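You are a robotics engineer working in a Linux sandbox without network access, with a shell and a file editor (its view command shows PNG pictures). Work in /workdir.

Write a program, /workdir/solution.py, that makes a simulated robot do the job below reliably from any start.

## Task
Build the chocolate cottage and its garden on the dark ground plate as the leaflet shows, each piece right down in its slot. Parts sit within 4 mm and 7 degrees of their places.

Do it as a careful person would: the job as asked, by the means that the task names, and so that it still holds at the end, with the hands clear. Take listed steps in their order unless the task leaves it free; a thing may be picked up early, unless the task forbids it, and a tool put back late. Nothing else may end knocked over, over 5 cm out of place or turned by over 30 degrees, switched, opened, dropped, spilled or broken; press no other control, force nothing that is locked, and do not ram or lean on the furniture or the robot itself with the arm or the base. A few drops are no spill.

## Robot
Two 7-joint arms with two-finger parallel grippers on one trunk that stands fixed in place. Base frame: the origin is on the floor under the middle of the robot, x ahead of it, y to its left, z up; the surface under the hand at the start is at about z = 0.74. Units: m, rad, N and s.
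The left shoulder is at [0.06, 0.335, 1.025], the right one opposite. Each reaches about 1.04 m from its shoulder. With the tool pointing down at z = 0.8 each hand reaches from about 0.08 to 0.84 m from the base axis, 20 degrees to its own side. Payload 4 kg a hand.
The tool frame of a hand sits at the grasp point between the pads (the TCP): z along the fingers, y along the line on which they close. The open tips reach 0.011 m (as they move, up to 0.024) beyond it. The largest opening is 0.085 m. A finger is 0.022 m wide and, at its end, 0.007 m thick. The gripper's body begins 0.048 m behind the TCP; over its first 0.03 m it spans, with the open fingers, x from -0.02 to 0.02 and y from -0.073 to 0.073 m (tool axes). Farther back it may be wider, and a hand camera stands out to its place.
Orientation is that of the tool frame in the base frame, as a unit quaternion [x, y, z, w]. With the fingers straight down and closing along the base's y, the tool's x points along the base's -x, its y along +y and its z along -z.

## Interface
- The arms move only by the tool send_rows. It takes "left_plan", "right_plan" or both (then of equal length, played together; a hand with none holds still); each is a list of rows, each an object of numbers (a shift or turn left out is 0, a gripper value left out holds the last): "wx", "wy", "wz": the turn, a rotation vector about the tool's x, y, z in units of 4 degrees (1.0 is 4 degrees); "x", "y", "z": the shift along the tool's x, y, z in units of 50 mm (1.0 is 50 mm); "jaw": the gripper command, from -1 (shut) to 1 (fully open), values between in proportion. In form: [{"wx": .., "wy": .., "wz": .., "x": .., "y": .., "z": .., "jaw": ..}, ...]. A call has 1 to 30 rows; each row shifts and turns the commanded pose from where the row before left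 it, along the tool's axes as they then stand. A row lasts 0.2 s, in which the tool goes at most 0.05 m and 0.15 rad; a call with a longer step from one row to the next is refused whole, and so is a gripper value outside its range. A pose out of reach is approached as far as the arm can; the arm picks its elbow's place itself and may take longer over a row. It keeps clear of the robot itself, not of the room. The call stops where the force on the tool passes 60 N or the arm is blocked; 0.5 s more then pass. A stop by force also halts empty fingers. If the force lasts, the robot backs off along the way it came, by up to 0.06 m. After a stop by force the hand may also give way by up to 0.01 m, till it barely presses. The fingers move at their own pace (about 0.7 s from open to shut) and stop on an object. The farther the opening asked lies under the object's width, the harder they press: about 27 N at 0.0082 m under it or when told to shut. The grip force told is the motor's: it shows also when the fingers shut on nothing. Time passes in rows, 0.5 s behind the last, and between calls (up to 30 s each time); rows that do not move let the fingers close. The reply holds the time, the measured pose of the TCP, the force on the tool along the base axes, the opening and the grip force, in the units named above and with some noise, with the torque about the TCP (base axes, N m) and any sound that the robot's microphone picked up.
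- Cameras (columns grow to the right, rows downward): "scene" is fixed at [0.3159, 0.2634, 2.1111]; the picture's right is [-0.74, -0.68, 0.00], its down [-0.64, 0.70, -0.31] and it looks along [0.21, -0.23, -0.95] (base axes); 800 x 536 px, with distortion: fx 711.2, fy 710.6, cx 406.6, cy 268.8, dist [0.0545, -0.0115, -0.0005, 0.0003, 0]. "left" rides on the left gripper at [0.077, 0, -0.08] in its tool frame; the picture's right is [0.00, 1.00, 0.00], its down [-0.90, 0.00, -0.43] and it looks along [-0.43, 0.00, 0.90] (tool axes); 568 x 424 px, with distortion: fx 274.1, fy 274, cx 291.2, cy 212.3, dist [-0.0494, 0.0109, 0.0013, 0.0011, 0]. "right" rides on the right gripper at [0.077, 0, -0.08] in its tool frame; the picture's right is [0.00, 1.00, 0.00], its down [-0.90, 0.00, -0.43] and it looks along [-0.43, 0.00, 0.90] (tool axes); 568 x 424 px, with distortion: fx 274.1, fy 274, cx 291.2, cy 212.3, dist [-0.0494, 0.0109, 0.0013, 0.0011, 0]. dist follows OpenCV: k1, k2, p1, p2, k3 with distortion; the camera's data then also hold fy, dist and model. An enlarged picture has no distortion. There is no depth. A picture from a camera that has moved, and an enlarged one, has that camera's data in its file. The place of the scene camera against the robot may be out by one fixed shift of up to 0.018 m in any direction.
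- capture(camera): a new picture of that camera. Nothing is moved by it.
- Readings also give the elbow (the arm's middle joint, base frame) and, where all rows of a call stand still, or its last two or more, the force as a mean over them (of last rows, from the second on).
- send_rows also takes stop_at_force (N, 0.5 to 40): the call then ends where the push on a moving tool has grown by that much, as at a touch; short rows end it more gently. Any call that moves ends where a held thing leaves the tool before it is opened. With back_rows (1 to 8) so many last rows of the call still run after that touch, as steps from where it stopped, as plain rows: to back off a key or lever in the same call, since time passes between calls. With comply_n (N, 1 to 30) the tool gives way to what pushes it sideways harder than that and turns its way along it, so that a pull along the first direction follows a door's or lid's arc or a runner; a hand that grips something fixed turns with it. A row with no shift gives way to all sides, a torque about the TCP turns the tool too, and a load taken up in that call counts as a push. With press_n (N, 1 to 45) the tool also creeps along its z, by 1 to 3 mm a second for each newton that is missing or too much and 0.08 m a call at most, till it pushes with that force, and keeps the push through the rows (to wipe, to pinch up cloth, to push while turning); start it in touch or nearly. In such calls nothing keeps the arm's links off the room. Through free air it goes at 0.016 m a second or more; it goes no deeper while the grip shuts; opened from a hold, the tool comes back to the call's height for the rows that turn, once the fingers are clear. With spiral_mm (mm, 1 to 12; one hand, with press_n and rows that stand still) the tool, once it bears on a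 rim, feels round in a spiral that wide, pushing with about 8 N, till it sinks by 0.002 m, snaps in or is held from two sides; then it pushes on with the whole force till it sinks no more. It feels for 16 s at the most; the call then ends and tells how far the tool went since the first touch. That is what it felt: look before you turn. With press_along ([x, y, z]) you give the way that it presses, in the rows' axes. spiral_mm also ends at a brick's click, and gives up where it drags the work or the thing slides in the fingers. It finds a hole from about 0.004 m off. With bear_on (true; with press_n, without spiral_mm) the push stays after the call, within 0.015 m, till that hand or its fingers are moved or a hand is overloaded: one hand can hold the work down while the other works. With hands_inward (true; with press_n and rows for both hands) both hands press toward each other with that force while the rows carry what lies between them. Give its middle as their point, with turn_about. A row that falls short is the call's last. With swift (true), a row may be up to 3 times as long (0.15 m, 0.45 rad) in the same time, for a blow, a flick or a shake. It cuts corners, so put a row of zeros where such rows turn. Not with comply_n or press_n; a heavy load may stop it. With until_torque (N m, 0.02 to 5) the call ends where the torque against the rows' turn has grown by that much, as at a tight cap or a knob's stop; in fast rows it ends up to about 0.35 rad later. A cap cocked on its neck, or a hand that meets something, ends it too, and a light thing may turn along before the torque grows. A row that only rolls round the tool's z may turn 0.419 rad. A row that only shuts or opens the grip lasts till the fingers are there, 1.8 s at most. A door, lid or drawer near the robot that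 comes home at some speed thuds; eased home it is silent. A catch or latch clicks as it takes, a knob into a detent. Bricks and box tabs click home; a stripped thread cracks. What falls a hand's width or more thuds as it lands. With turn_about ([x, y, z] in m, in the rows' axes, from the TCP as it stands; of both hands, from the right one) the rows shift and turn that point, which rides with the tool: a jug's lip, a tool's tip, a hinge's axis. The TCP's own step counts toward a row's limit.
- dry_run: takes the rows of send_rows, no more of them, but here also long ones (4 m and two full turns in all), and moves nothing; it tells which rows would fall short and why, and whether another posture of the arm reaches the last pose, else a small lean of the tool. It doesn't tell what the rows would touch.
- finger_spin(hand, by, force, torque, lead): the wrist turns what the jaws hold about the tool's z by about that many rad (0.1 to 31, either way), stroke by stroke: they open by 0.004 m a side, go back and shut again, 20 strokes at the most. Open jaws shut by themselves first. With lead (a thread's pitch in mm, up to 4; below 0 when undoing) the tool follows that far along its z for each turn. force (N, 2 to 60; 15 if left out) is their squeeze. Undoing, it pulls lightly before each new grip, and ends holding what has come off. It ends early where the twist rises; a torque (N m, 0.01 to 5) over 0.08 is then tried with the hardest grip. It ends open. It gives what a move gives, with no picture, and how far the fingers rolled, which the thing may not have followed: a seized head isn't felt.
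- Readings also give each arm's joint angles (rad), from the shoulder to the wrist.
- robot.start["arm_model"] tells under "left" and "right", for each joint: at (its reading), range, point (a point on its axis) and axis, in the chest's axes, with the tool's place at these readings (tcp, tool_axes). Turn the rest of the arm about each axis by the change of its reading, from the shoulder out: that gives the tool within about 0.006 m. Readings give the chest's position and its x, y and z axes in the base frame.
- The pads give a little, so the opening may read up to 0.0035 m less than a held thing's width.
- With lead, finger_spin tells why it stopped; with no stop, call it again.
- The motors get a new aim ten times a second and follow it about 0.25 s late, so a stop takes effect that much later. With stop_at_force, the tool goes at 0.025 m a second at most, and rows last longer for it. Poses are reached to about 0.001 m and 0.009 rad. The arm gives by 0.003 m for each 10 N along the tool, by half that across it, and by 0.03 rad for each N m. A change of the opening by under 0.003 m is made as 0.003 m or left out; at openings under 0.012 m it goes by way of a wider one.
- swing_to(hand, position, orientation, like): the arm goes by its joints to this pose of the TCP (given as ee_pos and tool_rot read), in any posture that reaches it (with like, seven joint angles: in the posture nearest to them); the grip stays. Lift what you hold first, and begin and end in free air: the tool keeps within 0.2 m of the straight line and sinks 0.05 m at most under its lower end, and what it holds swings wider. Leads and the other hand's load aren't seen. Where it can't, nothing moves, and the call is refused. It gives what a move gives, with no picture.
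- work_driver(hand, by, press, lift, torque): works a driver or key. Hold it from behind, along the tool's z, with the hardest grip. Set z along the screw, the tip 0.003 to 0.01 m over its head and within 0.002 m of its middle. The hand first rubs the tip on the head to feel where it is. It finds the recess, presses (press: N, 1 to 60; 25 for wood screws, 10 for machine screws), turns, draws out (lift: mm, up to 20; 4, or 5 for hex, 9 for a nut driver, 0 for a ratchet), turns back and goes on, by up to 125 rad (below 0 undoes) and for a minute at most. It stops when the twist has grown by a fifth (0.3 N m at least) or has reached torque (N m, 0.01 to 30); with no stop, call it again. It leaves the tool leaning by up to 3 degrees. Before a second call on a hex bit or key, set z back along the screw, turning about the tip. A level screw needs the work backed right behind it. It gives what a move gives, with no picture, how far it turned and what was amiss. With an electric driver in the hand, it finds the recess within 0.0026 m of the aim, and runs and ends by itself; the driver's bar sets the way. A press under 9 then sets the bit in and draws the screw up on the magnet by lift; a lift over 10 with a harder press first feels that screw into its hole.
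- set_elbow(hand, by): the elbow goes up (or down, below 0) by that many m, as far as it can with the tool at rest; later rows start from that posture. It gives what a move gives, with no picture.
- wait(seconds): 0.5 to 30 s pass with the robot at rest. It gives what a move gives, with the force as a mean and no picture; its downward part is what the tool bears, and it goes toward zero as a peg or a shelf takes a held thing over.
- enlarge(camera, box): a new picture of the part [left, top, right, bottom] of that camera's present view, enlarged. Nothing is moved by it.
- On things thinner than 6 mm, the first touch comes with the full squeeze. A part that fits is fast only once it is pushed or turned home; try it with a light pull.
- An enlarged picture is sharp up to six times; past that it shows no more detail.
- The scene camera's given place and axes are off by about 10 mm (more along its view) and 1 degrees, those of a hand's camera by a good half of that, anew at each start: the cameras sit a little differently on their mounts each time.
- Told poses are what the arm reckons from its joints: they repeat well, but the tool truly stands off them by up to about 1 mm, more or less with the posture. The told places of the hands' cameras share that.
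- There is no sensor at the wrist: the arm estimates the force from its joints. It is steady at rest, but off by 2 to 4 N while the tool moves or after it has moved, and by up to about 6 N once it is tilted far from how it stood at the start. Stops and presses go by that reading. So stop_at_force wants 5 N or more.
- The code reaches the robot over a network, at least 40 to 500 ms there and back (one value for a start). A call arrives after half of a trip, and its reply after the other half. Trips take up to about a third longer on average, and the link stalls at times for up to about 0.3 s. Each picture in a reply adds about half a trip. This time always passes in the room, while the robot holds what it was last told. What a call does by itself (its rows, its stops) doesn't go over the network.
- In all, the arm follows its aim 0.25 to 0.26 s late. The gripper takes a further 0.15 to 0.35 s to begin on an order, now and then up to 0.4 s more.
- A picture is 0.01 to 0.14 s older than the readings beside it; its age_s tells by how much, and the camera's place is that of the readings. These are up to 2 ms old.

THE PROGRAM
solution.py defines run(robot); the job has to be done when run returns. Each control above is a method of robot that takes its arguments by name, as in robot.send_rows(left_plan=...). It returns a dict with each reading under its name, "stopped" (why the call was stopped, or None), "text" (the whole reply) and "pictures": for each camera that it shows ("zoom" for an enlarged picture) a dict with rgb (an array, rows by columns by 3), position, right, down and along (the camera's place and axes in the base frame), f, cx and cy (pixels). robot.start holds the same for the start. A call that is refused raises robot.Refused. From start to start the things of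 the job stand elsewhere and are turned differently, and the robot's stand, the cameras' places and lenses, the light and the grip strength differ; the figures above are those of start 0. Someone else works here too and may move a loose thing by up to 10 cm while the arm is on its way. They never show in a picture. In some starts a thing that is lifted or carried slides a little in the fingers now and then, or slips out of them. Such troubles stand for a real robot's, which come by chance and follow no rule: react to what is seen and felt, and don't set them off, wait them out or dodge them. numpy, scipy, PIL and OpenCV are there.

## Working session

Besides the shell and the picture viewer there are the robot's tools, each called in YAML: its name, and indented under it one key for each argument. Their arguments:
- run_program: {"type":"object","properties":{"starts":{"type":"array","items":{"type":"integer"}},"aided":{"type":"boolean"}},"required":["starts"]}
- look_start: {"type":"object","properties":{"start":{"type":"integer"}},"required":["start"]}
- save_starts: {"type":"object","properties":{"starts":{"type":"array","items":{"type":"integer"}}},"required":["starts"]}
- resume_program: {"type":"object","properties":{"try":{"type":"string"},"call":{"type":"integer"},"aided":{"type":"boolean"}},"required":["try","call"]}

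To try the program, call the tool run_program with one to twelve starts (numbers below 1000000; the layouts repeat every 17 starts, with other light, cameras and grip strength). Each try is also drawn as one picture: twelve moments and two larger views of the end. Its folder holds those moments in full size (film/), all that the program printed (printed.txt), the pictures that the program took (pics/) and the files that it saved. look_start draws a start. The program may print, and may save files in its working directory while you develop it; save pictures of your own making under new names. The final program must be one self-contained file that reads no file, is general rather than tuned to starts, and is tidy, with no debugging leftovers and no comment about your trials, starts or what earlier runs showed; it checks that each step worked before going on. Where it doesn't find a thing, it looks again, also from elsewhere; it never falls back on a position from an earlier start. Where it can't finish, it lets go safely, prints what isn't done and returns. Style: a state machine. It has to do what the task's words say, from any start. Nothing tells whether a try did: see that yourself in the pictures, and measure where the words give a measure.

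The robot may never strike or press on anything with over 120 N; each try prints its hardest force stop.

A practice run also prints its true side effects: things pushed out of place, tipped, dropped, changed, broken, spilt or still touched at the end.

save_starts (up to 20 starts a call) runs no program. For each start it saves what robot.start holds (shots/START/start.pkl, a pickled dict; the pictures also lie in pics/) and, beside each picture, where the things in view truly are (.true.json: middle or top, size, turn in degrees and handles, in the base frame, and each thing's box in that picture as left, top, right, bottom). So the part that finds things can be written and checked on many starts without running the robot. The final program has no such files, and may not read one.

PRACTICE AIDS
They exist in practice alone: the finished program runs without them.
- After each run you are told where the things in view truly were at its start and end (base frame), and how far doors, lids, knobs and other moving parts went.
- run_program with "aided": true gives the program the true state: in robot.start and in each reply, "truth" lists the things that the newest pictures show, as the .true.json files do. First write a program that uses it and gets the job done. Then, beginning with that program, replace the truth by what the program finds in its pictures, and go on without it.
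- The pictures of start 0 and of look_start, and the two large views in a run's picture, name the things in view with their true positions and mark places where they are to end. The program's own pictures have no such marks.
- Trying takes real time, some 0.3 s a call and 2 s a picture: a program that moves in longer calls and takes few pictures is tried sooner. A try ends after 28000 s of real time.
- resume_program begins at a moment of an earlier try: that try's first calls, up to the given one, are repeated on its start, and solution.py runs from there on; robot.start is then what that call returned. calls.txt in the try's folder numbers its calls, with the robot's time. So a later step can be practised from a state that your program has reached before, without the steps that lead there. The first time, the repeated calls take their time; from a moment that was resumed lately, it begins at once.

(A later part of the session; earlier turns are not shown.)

View /workdir/v/a.png

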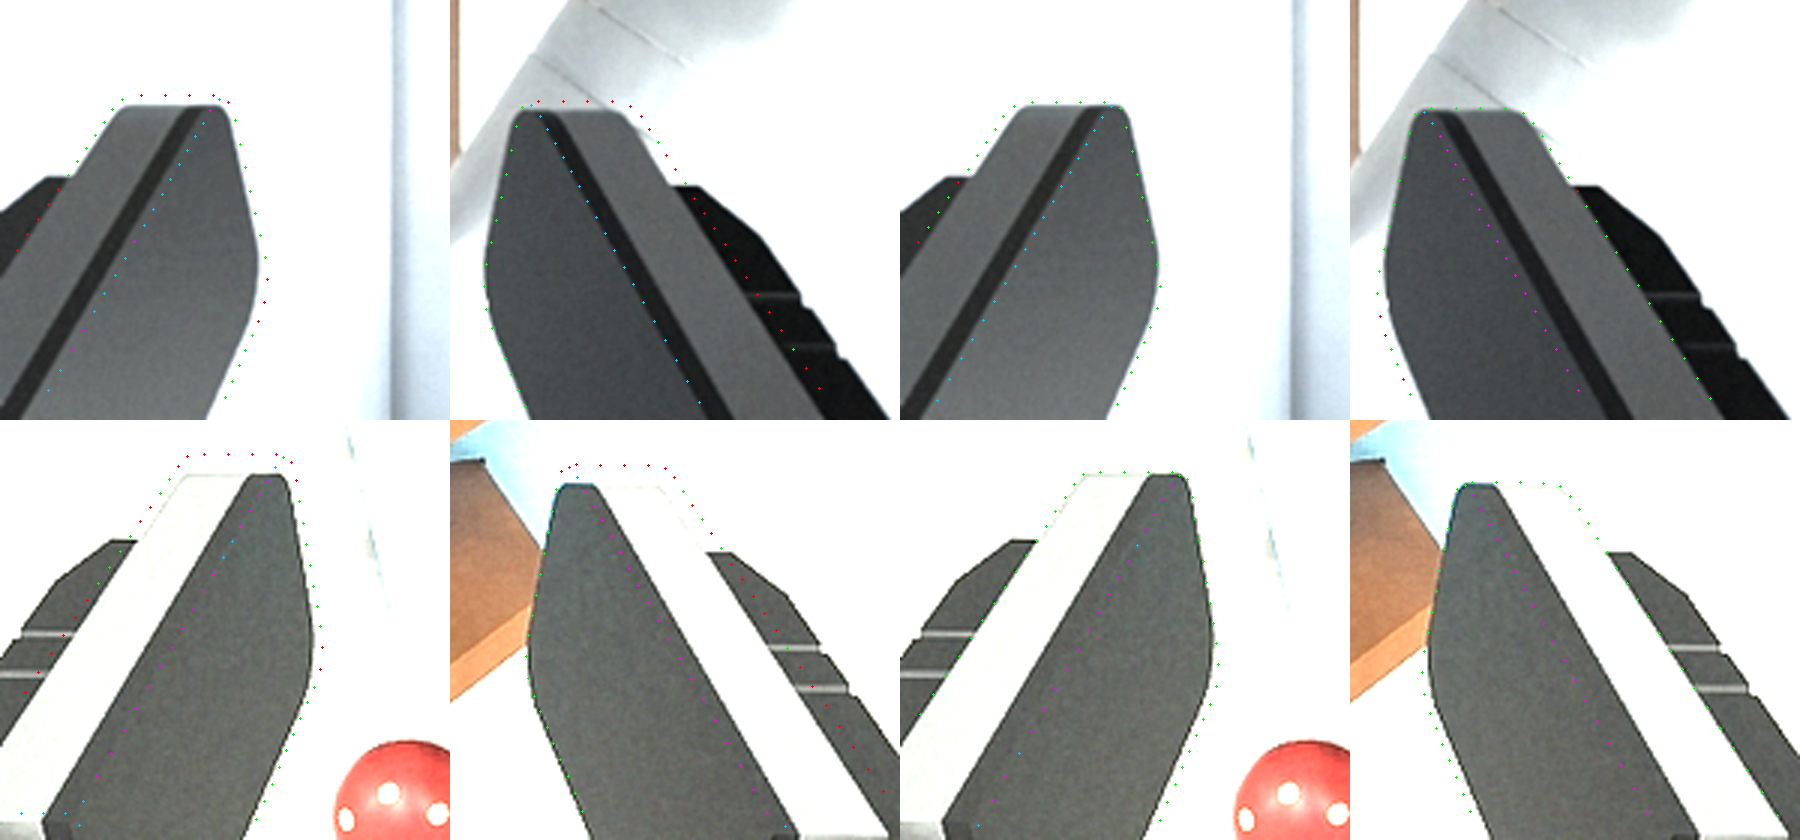

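```bash
cd /workdir; ls; wc -l src/*; cat src/a_geometry.py
```

```text
cal0.pkl
dev_cal.py
dev_core.py
dev_find.py
dev_m1.py
dev_m2.py
dev_m3.py
dev_pad.py
dev_rect.py
lib0.py
mont.py
pics
runs
shots
solution.py
src
start0
truth.py
v
vw.py
  232 src/a_geometry.py
  164 src/b_parts.py
   84 src/c_arm.py
  210 src/d_vision.py
   87 src/d_vision2.py
  777 total
from dataclasses import dataclass
from itertools import product

import cv2
import numpy as np
from scipy.ndimage import gaussian_filter1d
from scipy.spatial import ConvexHull
from scipy.spatial.transform import Rotation

MM = 0.001
DEG = np.pi / 180
X, Y, Z = np.eye(3)
HANDS = ("left", "right")
OTHER = {"left": "right", "right": "left"}
SIDE = {"left": 1.0, "right": -1.0}


# ---------------------------------------------------------------- poses

def pose(rot=np.eye(3), at=(0, 0, 0)):
    T = np.eye(4)
    T[:3, :3], T[:3, 3] = rot, at
    return T


def spin(vector):
    return cv2.Rodrigues(np.asarray(vector, float))[0]


def turn(axis, degrees):
    return pose(spin(axis * degrees * DEG))


def shift(at):
    return pose(at=at)


def twist(v):
    """The pose of a shift v[:3] and a rotation vector v[3:]."""
    return pose(spin(v[3:]), v[:3])


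def untwist(T):
    return np.r_[T[:3, 3], Rotation.from_matrix(T[:3, :3]).as_rotvec()]


def inv(T):
    return pose(T[:3, :3].T, -T[:3, :3].T @ T[:3, 3])


def apply(T, points):
    return points @ T[:3, :3].T + T[:3, 3]


def unit(v):
    return v / np.maximum(np.linalg.norm(v, axis=-1, keepdims=True), 1e-12)


def gap(A, B):
    """Distance and angle between two poses."""
    v = untwist(inv(A) @ B)
    return np.linalg.norm(v[:3]), np.linalg.norm(v[3:])


def blend(A, B, share):
    v = untwist(inv(A) @ B)
    return A @ twist(v * share)


# ---------------------------------------------------------------- solids

COLOURS = {
    "table": (175, 175, 172), "milk": (112, 66, 42), "dark": (62, 45, 44), "slot": (22, 14, 13),
    "gold": (150, 120, 38), "blue": (112, 165, 192), "cream": (185, 180, 152), "pink": (175, 85, 108),
    "green": (58, 98, 46), "red": (165, 40, 36), "wafer": (180, 135, 72), "black": (22, 23, 23),
    "pad": (58, 60, 60), "robot": (170, 172, 175)}
COLOUR_ID = {name: i for i, name in enumerate(COLOURS)}
PALETTE = np.array(list(COLOURS.values()), float)


class Solid:
    """A convex solid of one colour. Only an exact one lends its edges to fits; paint takes no room."""

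    def __init__(self, points_mm, colour, exact=True, paint=False):
        self.points = np.array(points_mm, float) * MM
        self.colour, self.exact, self.paint = COLOUR_ID[colour], exact, paint
        self.low, self.high = self.points.min(0), self.points.max(0)
        hull = ConvexHull(self.points)
        same = np.abs(hull.equations[:, None] - hull.equations[None]).max(2) < 1e-6
        first, face = np.unique(same.argmax(1), return_inverse=True)
        self.planes = hull.equations[first]
        self.triangles = self.points[hull.simplices]
        edges = []
        for i, (corners, beside) in enumerate(zip(hull.simplices, hull.neighbors)):
            for k, j in enumerate(beside):
                if j > i and face[i] != face[j]:
                    a, b = self.points[np.delete(corners, k)]
                    edges.append([a, b, self.planes[face[i], :3], self.planes[face[j], :3]])
        self.edges = np.array(edges)

    def skin(self, step):
        """Points spread over the surface."""
        out = []
        for a, b, c in self.triangles:
            n = int(np.ceil(max(np.linalg.norm([b - a, c - a, c - b], axis=1)) / step))
            i, j = np.nonzero(np.add.outer(np.arange(n + 1), np.arange(n + 1)) <= n)
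            out.append(a + np.outer(i / n, b - a) + np.outer(j / n, c - a))
        out = np.vstack(out)
        keep = np.unique(np.round(out / (0.8 * step)), axis=0, return_index=True)[1]
        return np.vstack([self.points, out[keep]])


def box(x, y, z, colour, **kind):
    return Solid(list(product(x, y, z)), colour, **kind)


def plank(outline, half, colour, **kind):
    """An outline in x and z, reaching from -half to half in y."""
    return Solid([(x, y, z) for x, z in outline for y in (-half, half)], colour, **kind)


def lathe(profile, colour, sides=24, **kind):
    """A profile of (radius, z), turned about z."""
    angles = np.arange(sides) * 2 * np.pi / sides
    return Solid([(r * np.cos(a), r * np.sin(a), z) for r, z in profile for a in angles], colour, **kind)


def both(outline):
    return [outline, [(-x, z) for x, z in outline]]


def whole(half_outline):
    return half_outline + [(-x, z) for x, z in half_outline]


class Shape:
    """A union of convex solids."""

    def __init__(self, solids):
        self.solids = solids
        self.bulk = [s for s in solids if not s.paint]
        self.corners = np.vstack([s.points for s in solids])
        self.low, self.high = self.corners.min(0), self.corners.max(0)
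        self.middle = (self.low + self.high) / 2
        self.frame = np.array(list(product(*zip(self.low, self.high))))
        self.radius = np.linalg.norm(self.corners - self.middle, axis=1).max()
        self.edges = np.vstack([s.edges for s in solids if s.exact] or [np.zeros((0, 4, 3))])
        self._skin = None

    @property
    def skin(self):
        if self._skin is None:
            self._skin = np.vstack([s.skin(np.clip(np.linalg.norm(s.high - s.low) / 12, 3 * MM, 12 * MM))
                                    for s in self.bulk])
        return self._skin

    def distance(self, points, limit):
        """For each point, a lower bound of its distance from the shape (below 0 inside), up to the limit."""
        out = np.full(len(points), limit)
        for s in self.bulk if len(points) else ():
            near = ((points > s.low - abs(limit)) & (points < s.high + abs(limit))).all(1)
            if near.any():
                out[near] = np.minimum(out[near], (points[near] @ s.planes[:, :3].T + s.planes[:, 3]).max(1))
        return out

    def cast(self, origin, rays):
        """Depth, colour and normal at which each ray first meets the shape."""
        depth = np.full(len(rays), np.inf)
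        colour, normal = np.zeros(len(rays), int), np.zeros((len(rays), 3))
        to_middle = self.middle - origin
        near = np.nonzero(to_middle @ to_middle - (rays @ to_middle) ** 2 < self.radius ** 2)[0]
        for s in self.solids if len(near) else ():
            rate = rays[near] @ s.planes[:, :3].T
            rate[np.abs(rate) < 1e-12] = 1e-12
            t = -(s.planes[:, :3] @ origin + s.planes[:, 3]) / rate
            entries = np.where(rate < 0, t, -np.inf)
            enter, leave = entries.max(1), np.where(rate > 0, t, np.inf).min(1)
            hit = (enter < leave) & (enter > 0) & (enter < depth[near])
            depth[near[hit]], colour[near[hit]] = enter[hit], s.colour
            normal[near[hit]] = s.planes[entries[hit].argmax(1), :3]
        return depth, colour, normal


@dataclass(eq=False)
class Thing:
    """A shape at a pose; with a parent, that pose rides on the parent's."""
    kind: str
    shape: Shape
    local: np.ndarray
    parent: "Thing" = None

    @property
    def pose(self):
        return self.local if self.parent is None else self.parent.pose @ self.local

    def put(self, T, parent=None):
        self.local, self.parent = (T if parent is None else inv(parent.pose) @ T), parent

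    @property
    def middle(self):
        return apply(self.pose, self.shape.middle)


def cast(things, origin, rays):
    """Depth, colour, normal and index of the thing that each ray meets first (-1 for none)."""
    depth, owner = np.full(len(rays), np.inf), np.full(len(rays), -1)
    colour, normal = np.zeros(len(rays), int), np.zeros((len(rays), 3))
    for i, thing in enumerate(things):
        T = thing.pose
        rot = T[:3, :3]
        d, c, n = thing.shape.cast((origin - T[:3, 3]) @ rot, rays @ rot)
        nearer = d < depth
        depth[nearer], colour[nearer], owner[nearer] = d[nearer], c[nearer], i
        normal[nearer] = n[nearer] @ rot.T
    return depth, colour, normal, owner


def clearance(movers, things, limit=0.01):
    """The least distance between any of the movers and any of the things, up to the limit."""
    least = limit
    for one, other in product(movers, things):
        for a, b in ((one, other), (other, one)):
            T = inv(b.pose) @ a.pose
            low, high = b.shape.low - least, b.shape.high + least
            frame = apply(T, a.shape.frame)
            if (frame.min(0) > high).any() or (frame.max(0) < low).any():
                break
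            if a.shape.radius < 0.25:
                points = apply(T, a.shape.skin)
                points = points[((points > low) & (points < high)).all(1)]
                least = min(least, b.shape.distance(points, least).min(initial=least))
    return least
```

```bash
cd /workdir; cat src/b_parts.py src/c_arm.py
```

```text
# ---------------------------------------------------------------- the kit (mm; z up from each part's foot)

def standing(x, y, z, degrees=0):
    return shift(np.array([x, y, z]) * MM) @ turn(Z, degrees)


def paint(outline, half, colour="cream"):
    return plank(outline, half + 0.2, colour, paint=True)


def rectangle(x0, x1, z0, z1):
    return [(x0, z0), (x1, z0), (x1, z1), (x0, z1)]


def arc(radius, z, angles):
    return [(radius * np.cos(a * DEG), z + radius * np.sin(a * DEG)) for a in angles]


def foot(half_width, half, top, colour, left=None):
    """The bevelled lower end of a part, which goes into a slot."""
    left = -half_width if left is None else left
    return Solid(list(product((left, half_width), (-half, half), (BEVEL[1], top)))
                 + list(product((left + BEVEL[0], half_width - BEVEL[0]), (BEVEL[0] - half, half - BEVEL[0]), (0,))),
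                 colour)


def planks(outlines, half, colour):
    return [plank(outline, half, colour) for outline in outlines]


def gable_shape():
    eaves = both([(38, 54.3), (44.7, 48.7), (53.7, 59.4), (49.6, 62.9), (45.6, 58.1)])
    return Shape([foot(38, 4, 20, "milk"), plank(whole([(38, 20), (38, 64.4), (0, 96.3)]), 4, "milk")]
                 + planks([[(x, z) for x, z in e[:2] + e[4:]] + [(e[0][0], 64.4)] for e in eaves], 4, "milk")
                 + planks([e[1:] for e in eaves], 4, "milk") + [paint(arc(8, 71.3, range(0, 360, 15)), 4)])


def wall_shape():
    panes = [p for x in (9.8, 19.3) for z in (27, 37.7) for p in both(rectangle(x, x + 8.2, z, z + 9.3))]
    return Shape([foot(30, 4, 20, "milk"), plank(rectangle(-41, 41, 9.6, 63), 4, "milk")] + [paint(p, 4) for p in panes])


def door_shape():
    return Shape([foot(13, 3, 20, "pink"), plank([(-13, 20), (13, 20)] + arc(13, 39, range(0, 181, 15)), 3, "pink"),
                  paint(whole([(0, 33), (5, 39), (0, 45)]), 3)])


def chimney_shape():
    courses = [box((-10.3, 10.3), (-10.3, 10.3), (z - 0.5, z + 0.5), "milk", paint=True) for z in range(22, 95, 12)]
    return Shape([foot(10, 10, 101.5, "dark"), lathe([(4, 101), (4, 109), (2.6, 111.5)], "dark")] + courses)


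def tree_shape(slit, top):
    """A tree half with a slit from below or from above."""
    tiers = [[(27.2, 18), (14.5, 44)], [(22, 44), (9.7, 68)]]
    if slit == "below":
        solids = [foot(14, 3, 18, "green", left=3.4), foot(-3.4, 3, 18, "green", left=-14)]
        outlines = both(tiers[0] + [(3.4, 44), (3.4, 18)]) + [whole(tiers[1]), whole([(15.7, 68), (0, top)])]
    else:
        solids = [foot(14, 3, 18, "green")]
        outlines = ([whole(tiers[0])] + both(tiers[1] + [(3.4, 68), (3.4, 44)])
                    + both([(15.7, 68), (6.6, top), (4.9, top), (3.4, 68)]))
    return Shape(solids + planks(outlines, 3, "green"))


def fence_shape():
    pickets = [[(x - 4.6, 20), (x + 4.6, 20), (x + 4.6, 30.5), (x, 37), (x - 4.6, 30.5)] for x in 9.2 * np.arange(-2, 3)]
    joints = [paint(rectangle(x - 0.5, x + 0.5, 10, 30), 3, "milk") for x in 9.2 * np.arange(-1.5, 2)]
    return Shape([foot(23, 3, 20, "cream")] + planks(pickets, 3, "cream") + joints)


def roof_shape():
    """It lies on its ribs; x points to the iced edge."""
    return Shape([box((-28.5, 26), (-57.5, 57.5), (10, 17), "dark"), box((26, 29), (-58, 58), (10, 17.5), "cream")]
                 + [box((x - 2, x + 2), (-40, 40), (0, 10), "dark", exact=False) for x in (-14, 14)])


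def slotted(solids, slots, top):
    return Shape(solids + [box((x - w / 2 - 0.25, x + w / 2 + 0.25), (y - d / 2 - 0.25, y + d / 2 + 0.25),
                               (top - 1, top + 0.02), "slot", paint=True) for x, y, w, d in slots])


BEVEL = (1.2, 3.0)
PLATE_TOP, SLOT_FLOOR, RACK_FLOOR = 17, 8, 4
PLATE_SLOTS = [(5, 68, 76, 8), (5, -24, 76, 8), (-29, 22, 8, 60), (39, 22, 8, 60), (5, -34.5, 26, 6), (77, 40, 20, 20),
               (94, -28, 14, 14), (-86, 25, 28, 6), (-86, 25, 6, 28), (-90, -74, 46, 6), (-40, -74, 46, 6), (50, -74, 46, 6)]
SHAPES = {
    "plate": slotted([box((-132, 132), (-102, 102), (0, 5), "gold", exact=False),
                      box((-120, 120), (-90, 90), (5, PLATE_TOP), "dark")], PLATE_SLOTS, PLATE_TOP),
    "house rack": Shape([box((-120, 120), (-100, 100), (0, 12), "blue")]),
    "garden rack": Shape([box((-90, 90), (-75, 75), (0, 12), "blue")]),
    "gable": gable_shape(), "side wall": wall_shape(), "door": door_shape(), "chimney": chimney_shape(),
    "roof": roof_shape(), "fence": fence_shape(),
    "lower tree half": tree_shape("above", 87), "upper tree half": tree_shape("below", 101),
    "stalk": Shape([lathe([(5.6, 0), (7, 3), (7, 30), (5.4, 33)], "cream")]),
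    "chimney top": Shape([lathe([(9, 0), (8, 15)], "cream"), lathe([(9.2, 15), (9.2, 18.5)], "cream"),
                          lathe([(4.5, 18), (4.5, 18.52)], "slot", paint=True)]),
    "hat": Shape([lathe([(18, 0), (18.5, 7), (16, 13), (10, 17.5), (3, 19.2)], "red")]),
    "wafer roll": Shape([lathe([(5.5, -55), (5.5, 55)], "wafer")])}
RACKS = {
    "house rack": [("gable", -55, 25), ("gable", -55, 75), ("side wall", -55, -75), ("side wall", -55, -25),
                   ("chimney", 65, 60), ("stalk", 65, -10), ("door", 65, -75)],
    "garden rack": [("lower tree half", -40, 50), ("upper tree half", 50, 50),
                    ("fence", -40, -50), ("fence", -40, 0), ("fence", 50, 0)]}
LOOSE = ["roof", "roof", "wafer roll", "hat", "chimney top"]


# ---------------------------------------------------------------- the hand (mm, in the tool frame)

FULL_OPENING = 85.3 * MM
WRIST_BACK = 0.3094


def tip_reach(opening):
    """How far the fingertips stand beyond the TCP at this opening."""
    return np.sqrt(0.0575 ** 2 - (opening / 2 - 0.0057) ** 2) - 0.033


def rod(a, b, radius, half, side):
    """A link of a finger between two (y, z) joints."""
    ring = [(radius * np.cos(t), radius * np.sin(t)) for t in np.arange(8) * np.pi / 4]
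    return Solid([(x, side * (y + dy), z + dz) for x in (-half, half) for y, z in (a, b) for dy, dz in ring],
                 "black", exact=False)


def pad_solids(opening):
    w, tip = opening / MM / 2, tip_reach(opening) / MM
    outline = [(11, -37.5), (11, -2.5), (10.3, -0.7), (8.5, 0)]
    return [Solid([(x, side * y, tip + z) for x, z in whole(outline) for y in (w, w + 7.5)], "black") for side in (1, -1)]


def hand_solids(opening, margin):
    """The hand at this opening; all but the fingers is grown by the margin (mm)."""
    w, tip, m = opening / MM / 2, tip_reach(opening) / MM, margin
    driver = (1 - opening / FULL_OPENING) * 0.8
    knuckle = (30.6 + 34 * np.cos(driver), -86 + 34 * np.sin(driver))
    solids = []
    for side in (1, -1):
        solids += [box((-11, 11), (side * w, side * (w + 7.5)), (tip - 37.5, tip), "black", exact=False),
                   box((-8, 8), (side * (w + 7), side * (w + 13.5)), (tip - 44, tip - 5.5), "black", exact=False),
                   rod((w + 7.5, tip - 45), (w + 26, tip - 51), 7.5, 14, side),
                   rod((w + 26, tip - 51), knuckle, 8 + m / 2, 14 + m / 2, side),
                   rod((w + 7.5, tip - 45), (13.2, -77.5), 7, 19.5, side)]
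    palm = [(x, s * y, z) for x in (-20, 20) for s in (1, -1) for y, z in ((20, -48 + m / 2), (43, -80), (43, -100))]
    camera = [(x, y, z) for y in (-15 - 2 * m, 15 + 2 * m)
              for x, z in ((62 - m, -93 + m), (87, -82 + 2 * m), (101 + 2 * m, -105), (79, -118 - m), (35, -127), (35, -112))]
    return solids + [
        Solid(palm, "black", exact=False), Solid(camera, "black", exact=False),
        box((-55 - m, -30), (-17 - m, 17 + m), (-122, -83 + m), "black", exact=False),
        lathe([(39 + m, -99 + m), (39 + m, -150)], "black", 12, exact=False),
        lathe([(39 + m, -150), (48 + m, -260)], "robot", 12, exact=False),
        box((30, 78 + m), (-47 - m, 47 + m), (-175, -141 + m), "robot", exact=False)]


HAND_SHAPES = {}


def hand_shape(opening, margin=4):
    key = round(opening / MM), margin
    if key not in HAND_SHAPES:
        HAND_SHAPES[key] = Shape(hand_solids(key[0] * MM, margin))
    return HAND_SHAPES[key]


# ---------------------------------------------------------------- the arms' kinematics

class Kinematics:
    """One arm, from the model in the start reading."""

    def __init__(self, hand, start):
        model = start["arm_model"][hand]
        chest = pose(np.array(start["chest axes"]).T, start["chest position"])
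        self.side = SIDE[hand]
        self.at, self.limits = np.array(model["at"]), np.array(model["range"])
        self.points, self.axes = apply(chest, np.array(model["point"])), unit(np.array(model["axis"]) @ chest[:3, :3].T)
        self.tool = chest @ pose(Rotation.from_matrix(np.array(model["tool_axes"]).T).as_matrix(), model["tcp"])
        self.shoulder = self.points[1]
        self.span = np.linalg.norm(np.diff(self.points[[1, 3, 5]], axis=0), axis=1).sum()
        self.cross = np.array([np.cross(np.eye(3), a) for a in self.axes])

    def forward(self, q):
        """Tool poses, joint points and joint axes for a batch of postures."""
        q = np.atleast_2d(q) - self.at
        rot, offset = np.tile(np.eye(3), (len(q), 1, 1)), np.zeros((len(q), 3))
        points, axes = [], []
        for K, point, axis, angle in zip(self.cross, self.points, self.axes, q.T[:, :, None, None]):
            points.append(rot @ point + offset)
            axes.append(rot @ axis)
            rot = rot @ (np.eye(3) + np.sin(angle) * K + (1 - np.cos(angle)) * (K @ K))
            offset = points[-1] - rot @ point
        tools = np.tile(np.eye(4), (len(q), 1, 1))
        tools[:, :3, :3], tools[:, :3, 3] = rot @ self.tool[:3, :3], rot @ self.tool[:3, 3] + offset
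        return tools, np.stack(points, 1), np.stack(axes, 1)

    def spare_reach(self, tools):
        """By how much the wrist stays inside the arm's span at these tool poses."""
        wrists = tools[..., :3, 3] - WRIST_BACK * tools[..., :3, 2]
        return self.span - np.linalg.norm(wrists - self.shoulder, axis=-1)

    def solve(self, target, seeds, rounds=30):
        """The postures, one from each seed that gets there, with the tool at the target."""
        q = np.array(np.atleast_2d(seeds), float)
        for _ in range(rounds):
            tools, points, axes = self.forward(q)
            error = np.c_[target[:3, 3] - tools[:, :3, 3],
                          0.3 * Rotation.from_matrix(target[:3, :3] @ tools[:, :3, :3].transpose(0, 2, 1)).as_rotvec()]
            there = np.linalg.norm(error, axis=1) < 0.5 * MM
            if there.all():
                break
            J = np.concatenate([np.cross(axes, tools[:, None, :3, 3] - points), 0.3 * axes], axis=2)
            step = (J @ np.linalg.solve(J.transpose(0, 2, 1) @ J + 1e-4 * np.eye(6), error[:, :, None]))[..., 0]
            q += step / np.maximum(1, np.abs(step).max(1, keepdims=True) / 0.5)
        return q[there]

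    def strain(self, q):
        """How awkward each posture is; infinite at a joint's end or with the elbow low."""
        q = np.atleast_2d(q)
        room = np.minimum(q - self.limits[:, 0], self.limits[:, 1] - q)
        elbow = self.forward(q)[1][:, 3] - self.shoulder
        cost = (np.maximum(0.6 - room, 0) ** 2).sum(1) * 4 + np.maximum(0.55 - np.abs(q[:, 5]), 0) ** 2 * 12
        cost += 0.3 * (q[:, 5] < 0) + 4 * np.maximum(0.04 - self.side * elbow[:, 1], 0) + 3 * np.maximum(0.2 - elbow[:, 2], 0)
        return np.where((room.min(1) > 0.13) & (elbow[:, 2] > 0.02), cost, np.inf)

    def postures(self, path):
        """Postures at the path's first pose from which the arm can follow it, the easiest first, with their strain."""
        seeds = [(out, 0.7, swivel, 1.3, roll, bend, wrist)
                 for out, swivel in ((0.3, 0), (0, -0.6), (-0.3, -1.2))
                 for roll, bend in ((0.4, 1.1), (-2.6, -1.1)) for wrist in (-2, 0, 2)]
        found = []
        starts = (self.solve(path[0], seeds) + np.pi) % (2 * np.pi) - np.pi
        starts = starts[np.unique(np.round(starts / 0.15), axis=0, return_index=True)[1]] if len(starts) else starts
        for q in starts[np.argsort(self.strain(starts))][:6] if len(starts) else ():
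            track = [q]
            for target in path[1:]:
                track += list(self.solve(target, track[-1]))
            strain = self.strain(np.array(track)).max()
            if len(track) == len(path) and np.isfinite(strain):
                found.append((strain, np.array(track)))
        return sorted(found, key=lambda entry: entry[0])

    def bones(self, q):
        """Points along the arm from the shoulder to the TCP."""
        tools, points, _ = self.forward(q)
        joints = np.concatenate([points[:, [1, 3, 5]], tools[:, None, :3, 3]], axis=1)
        share = np.linspace(0, 1, 7)[:, None, None, None]
        return (joints[:, :-1] * (1 - share) + joints[:, 1:] * share).transpose(1, 2, 0, 3).reshape(len(tools), -1, 3)
```

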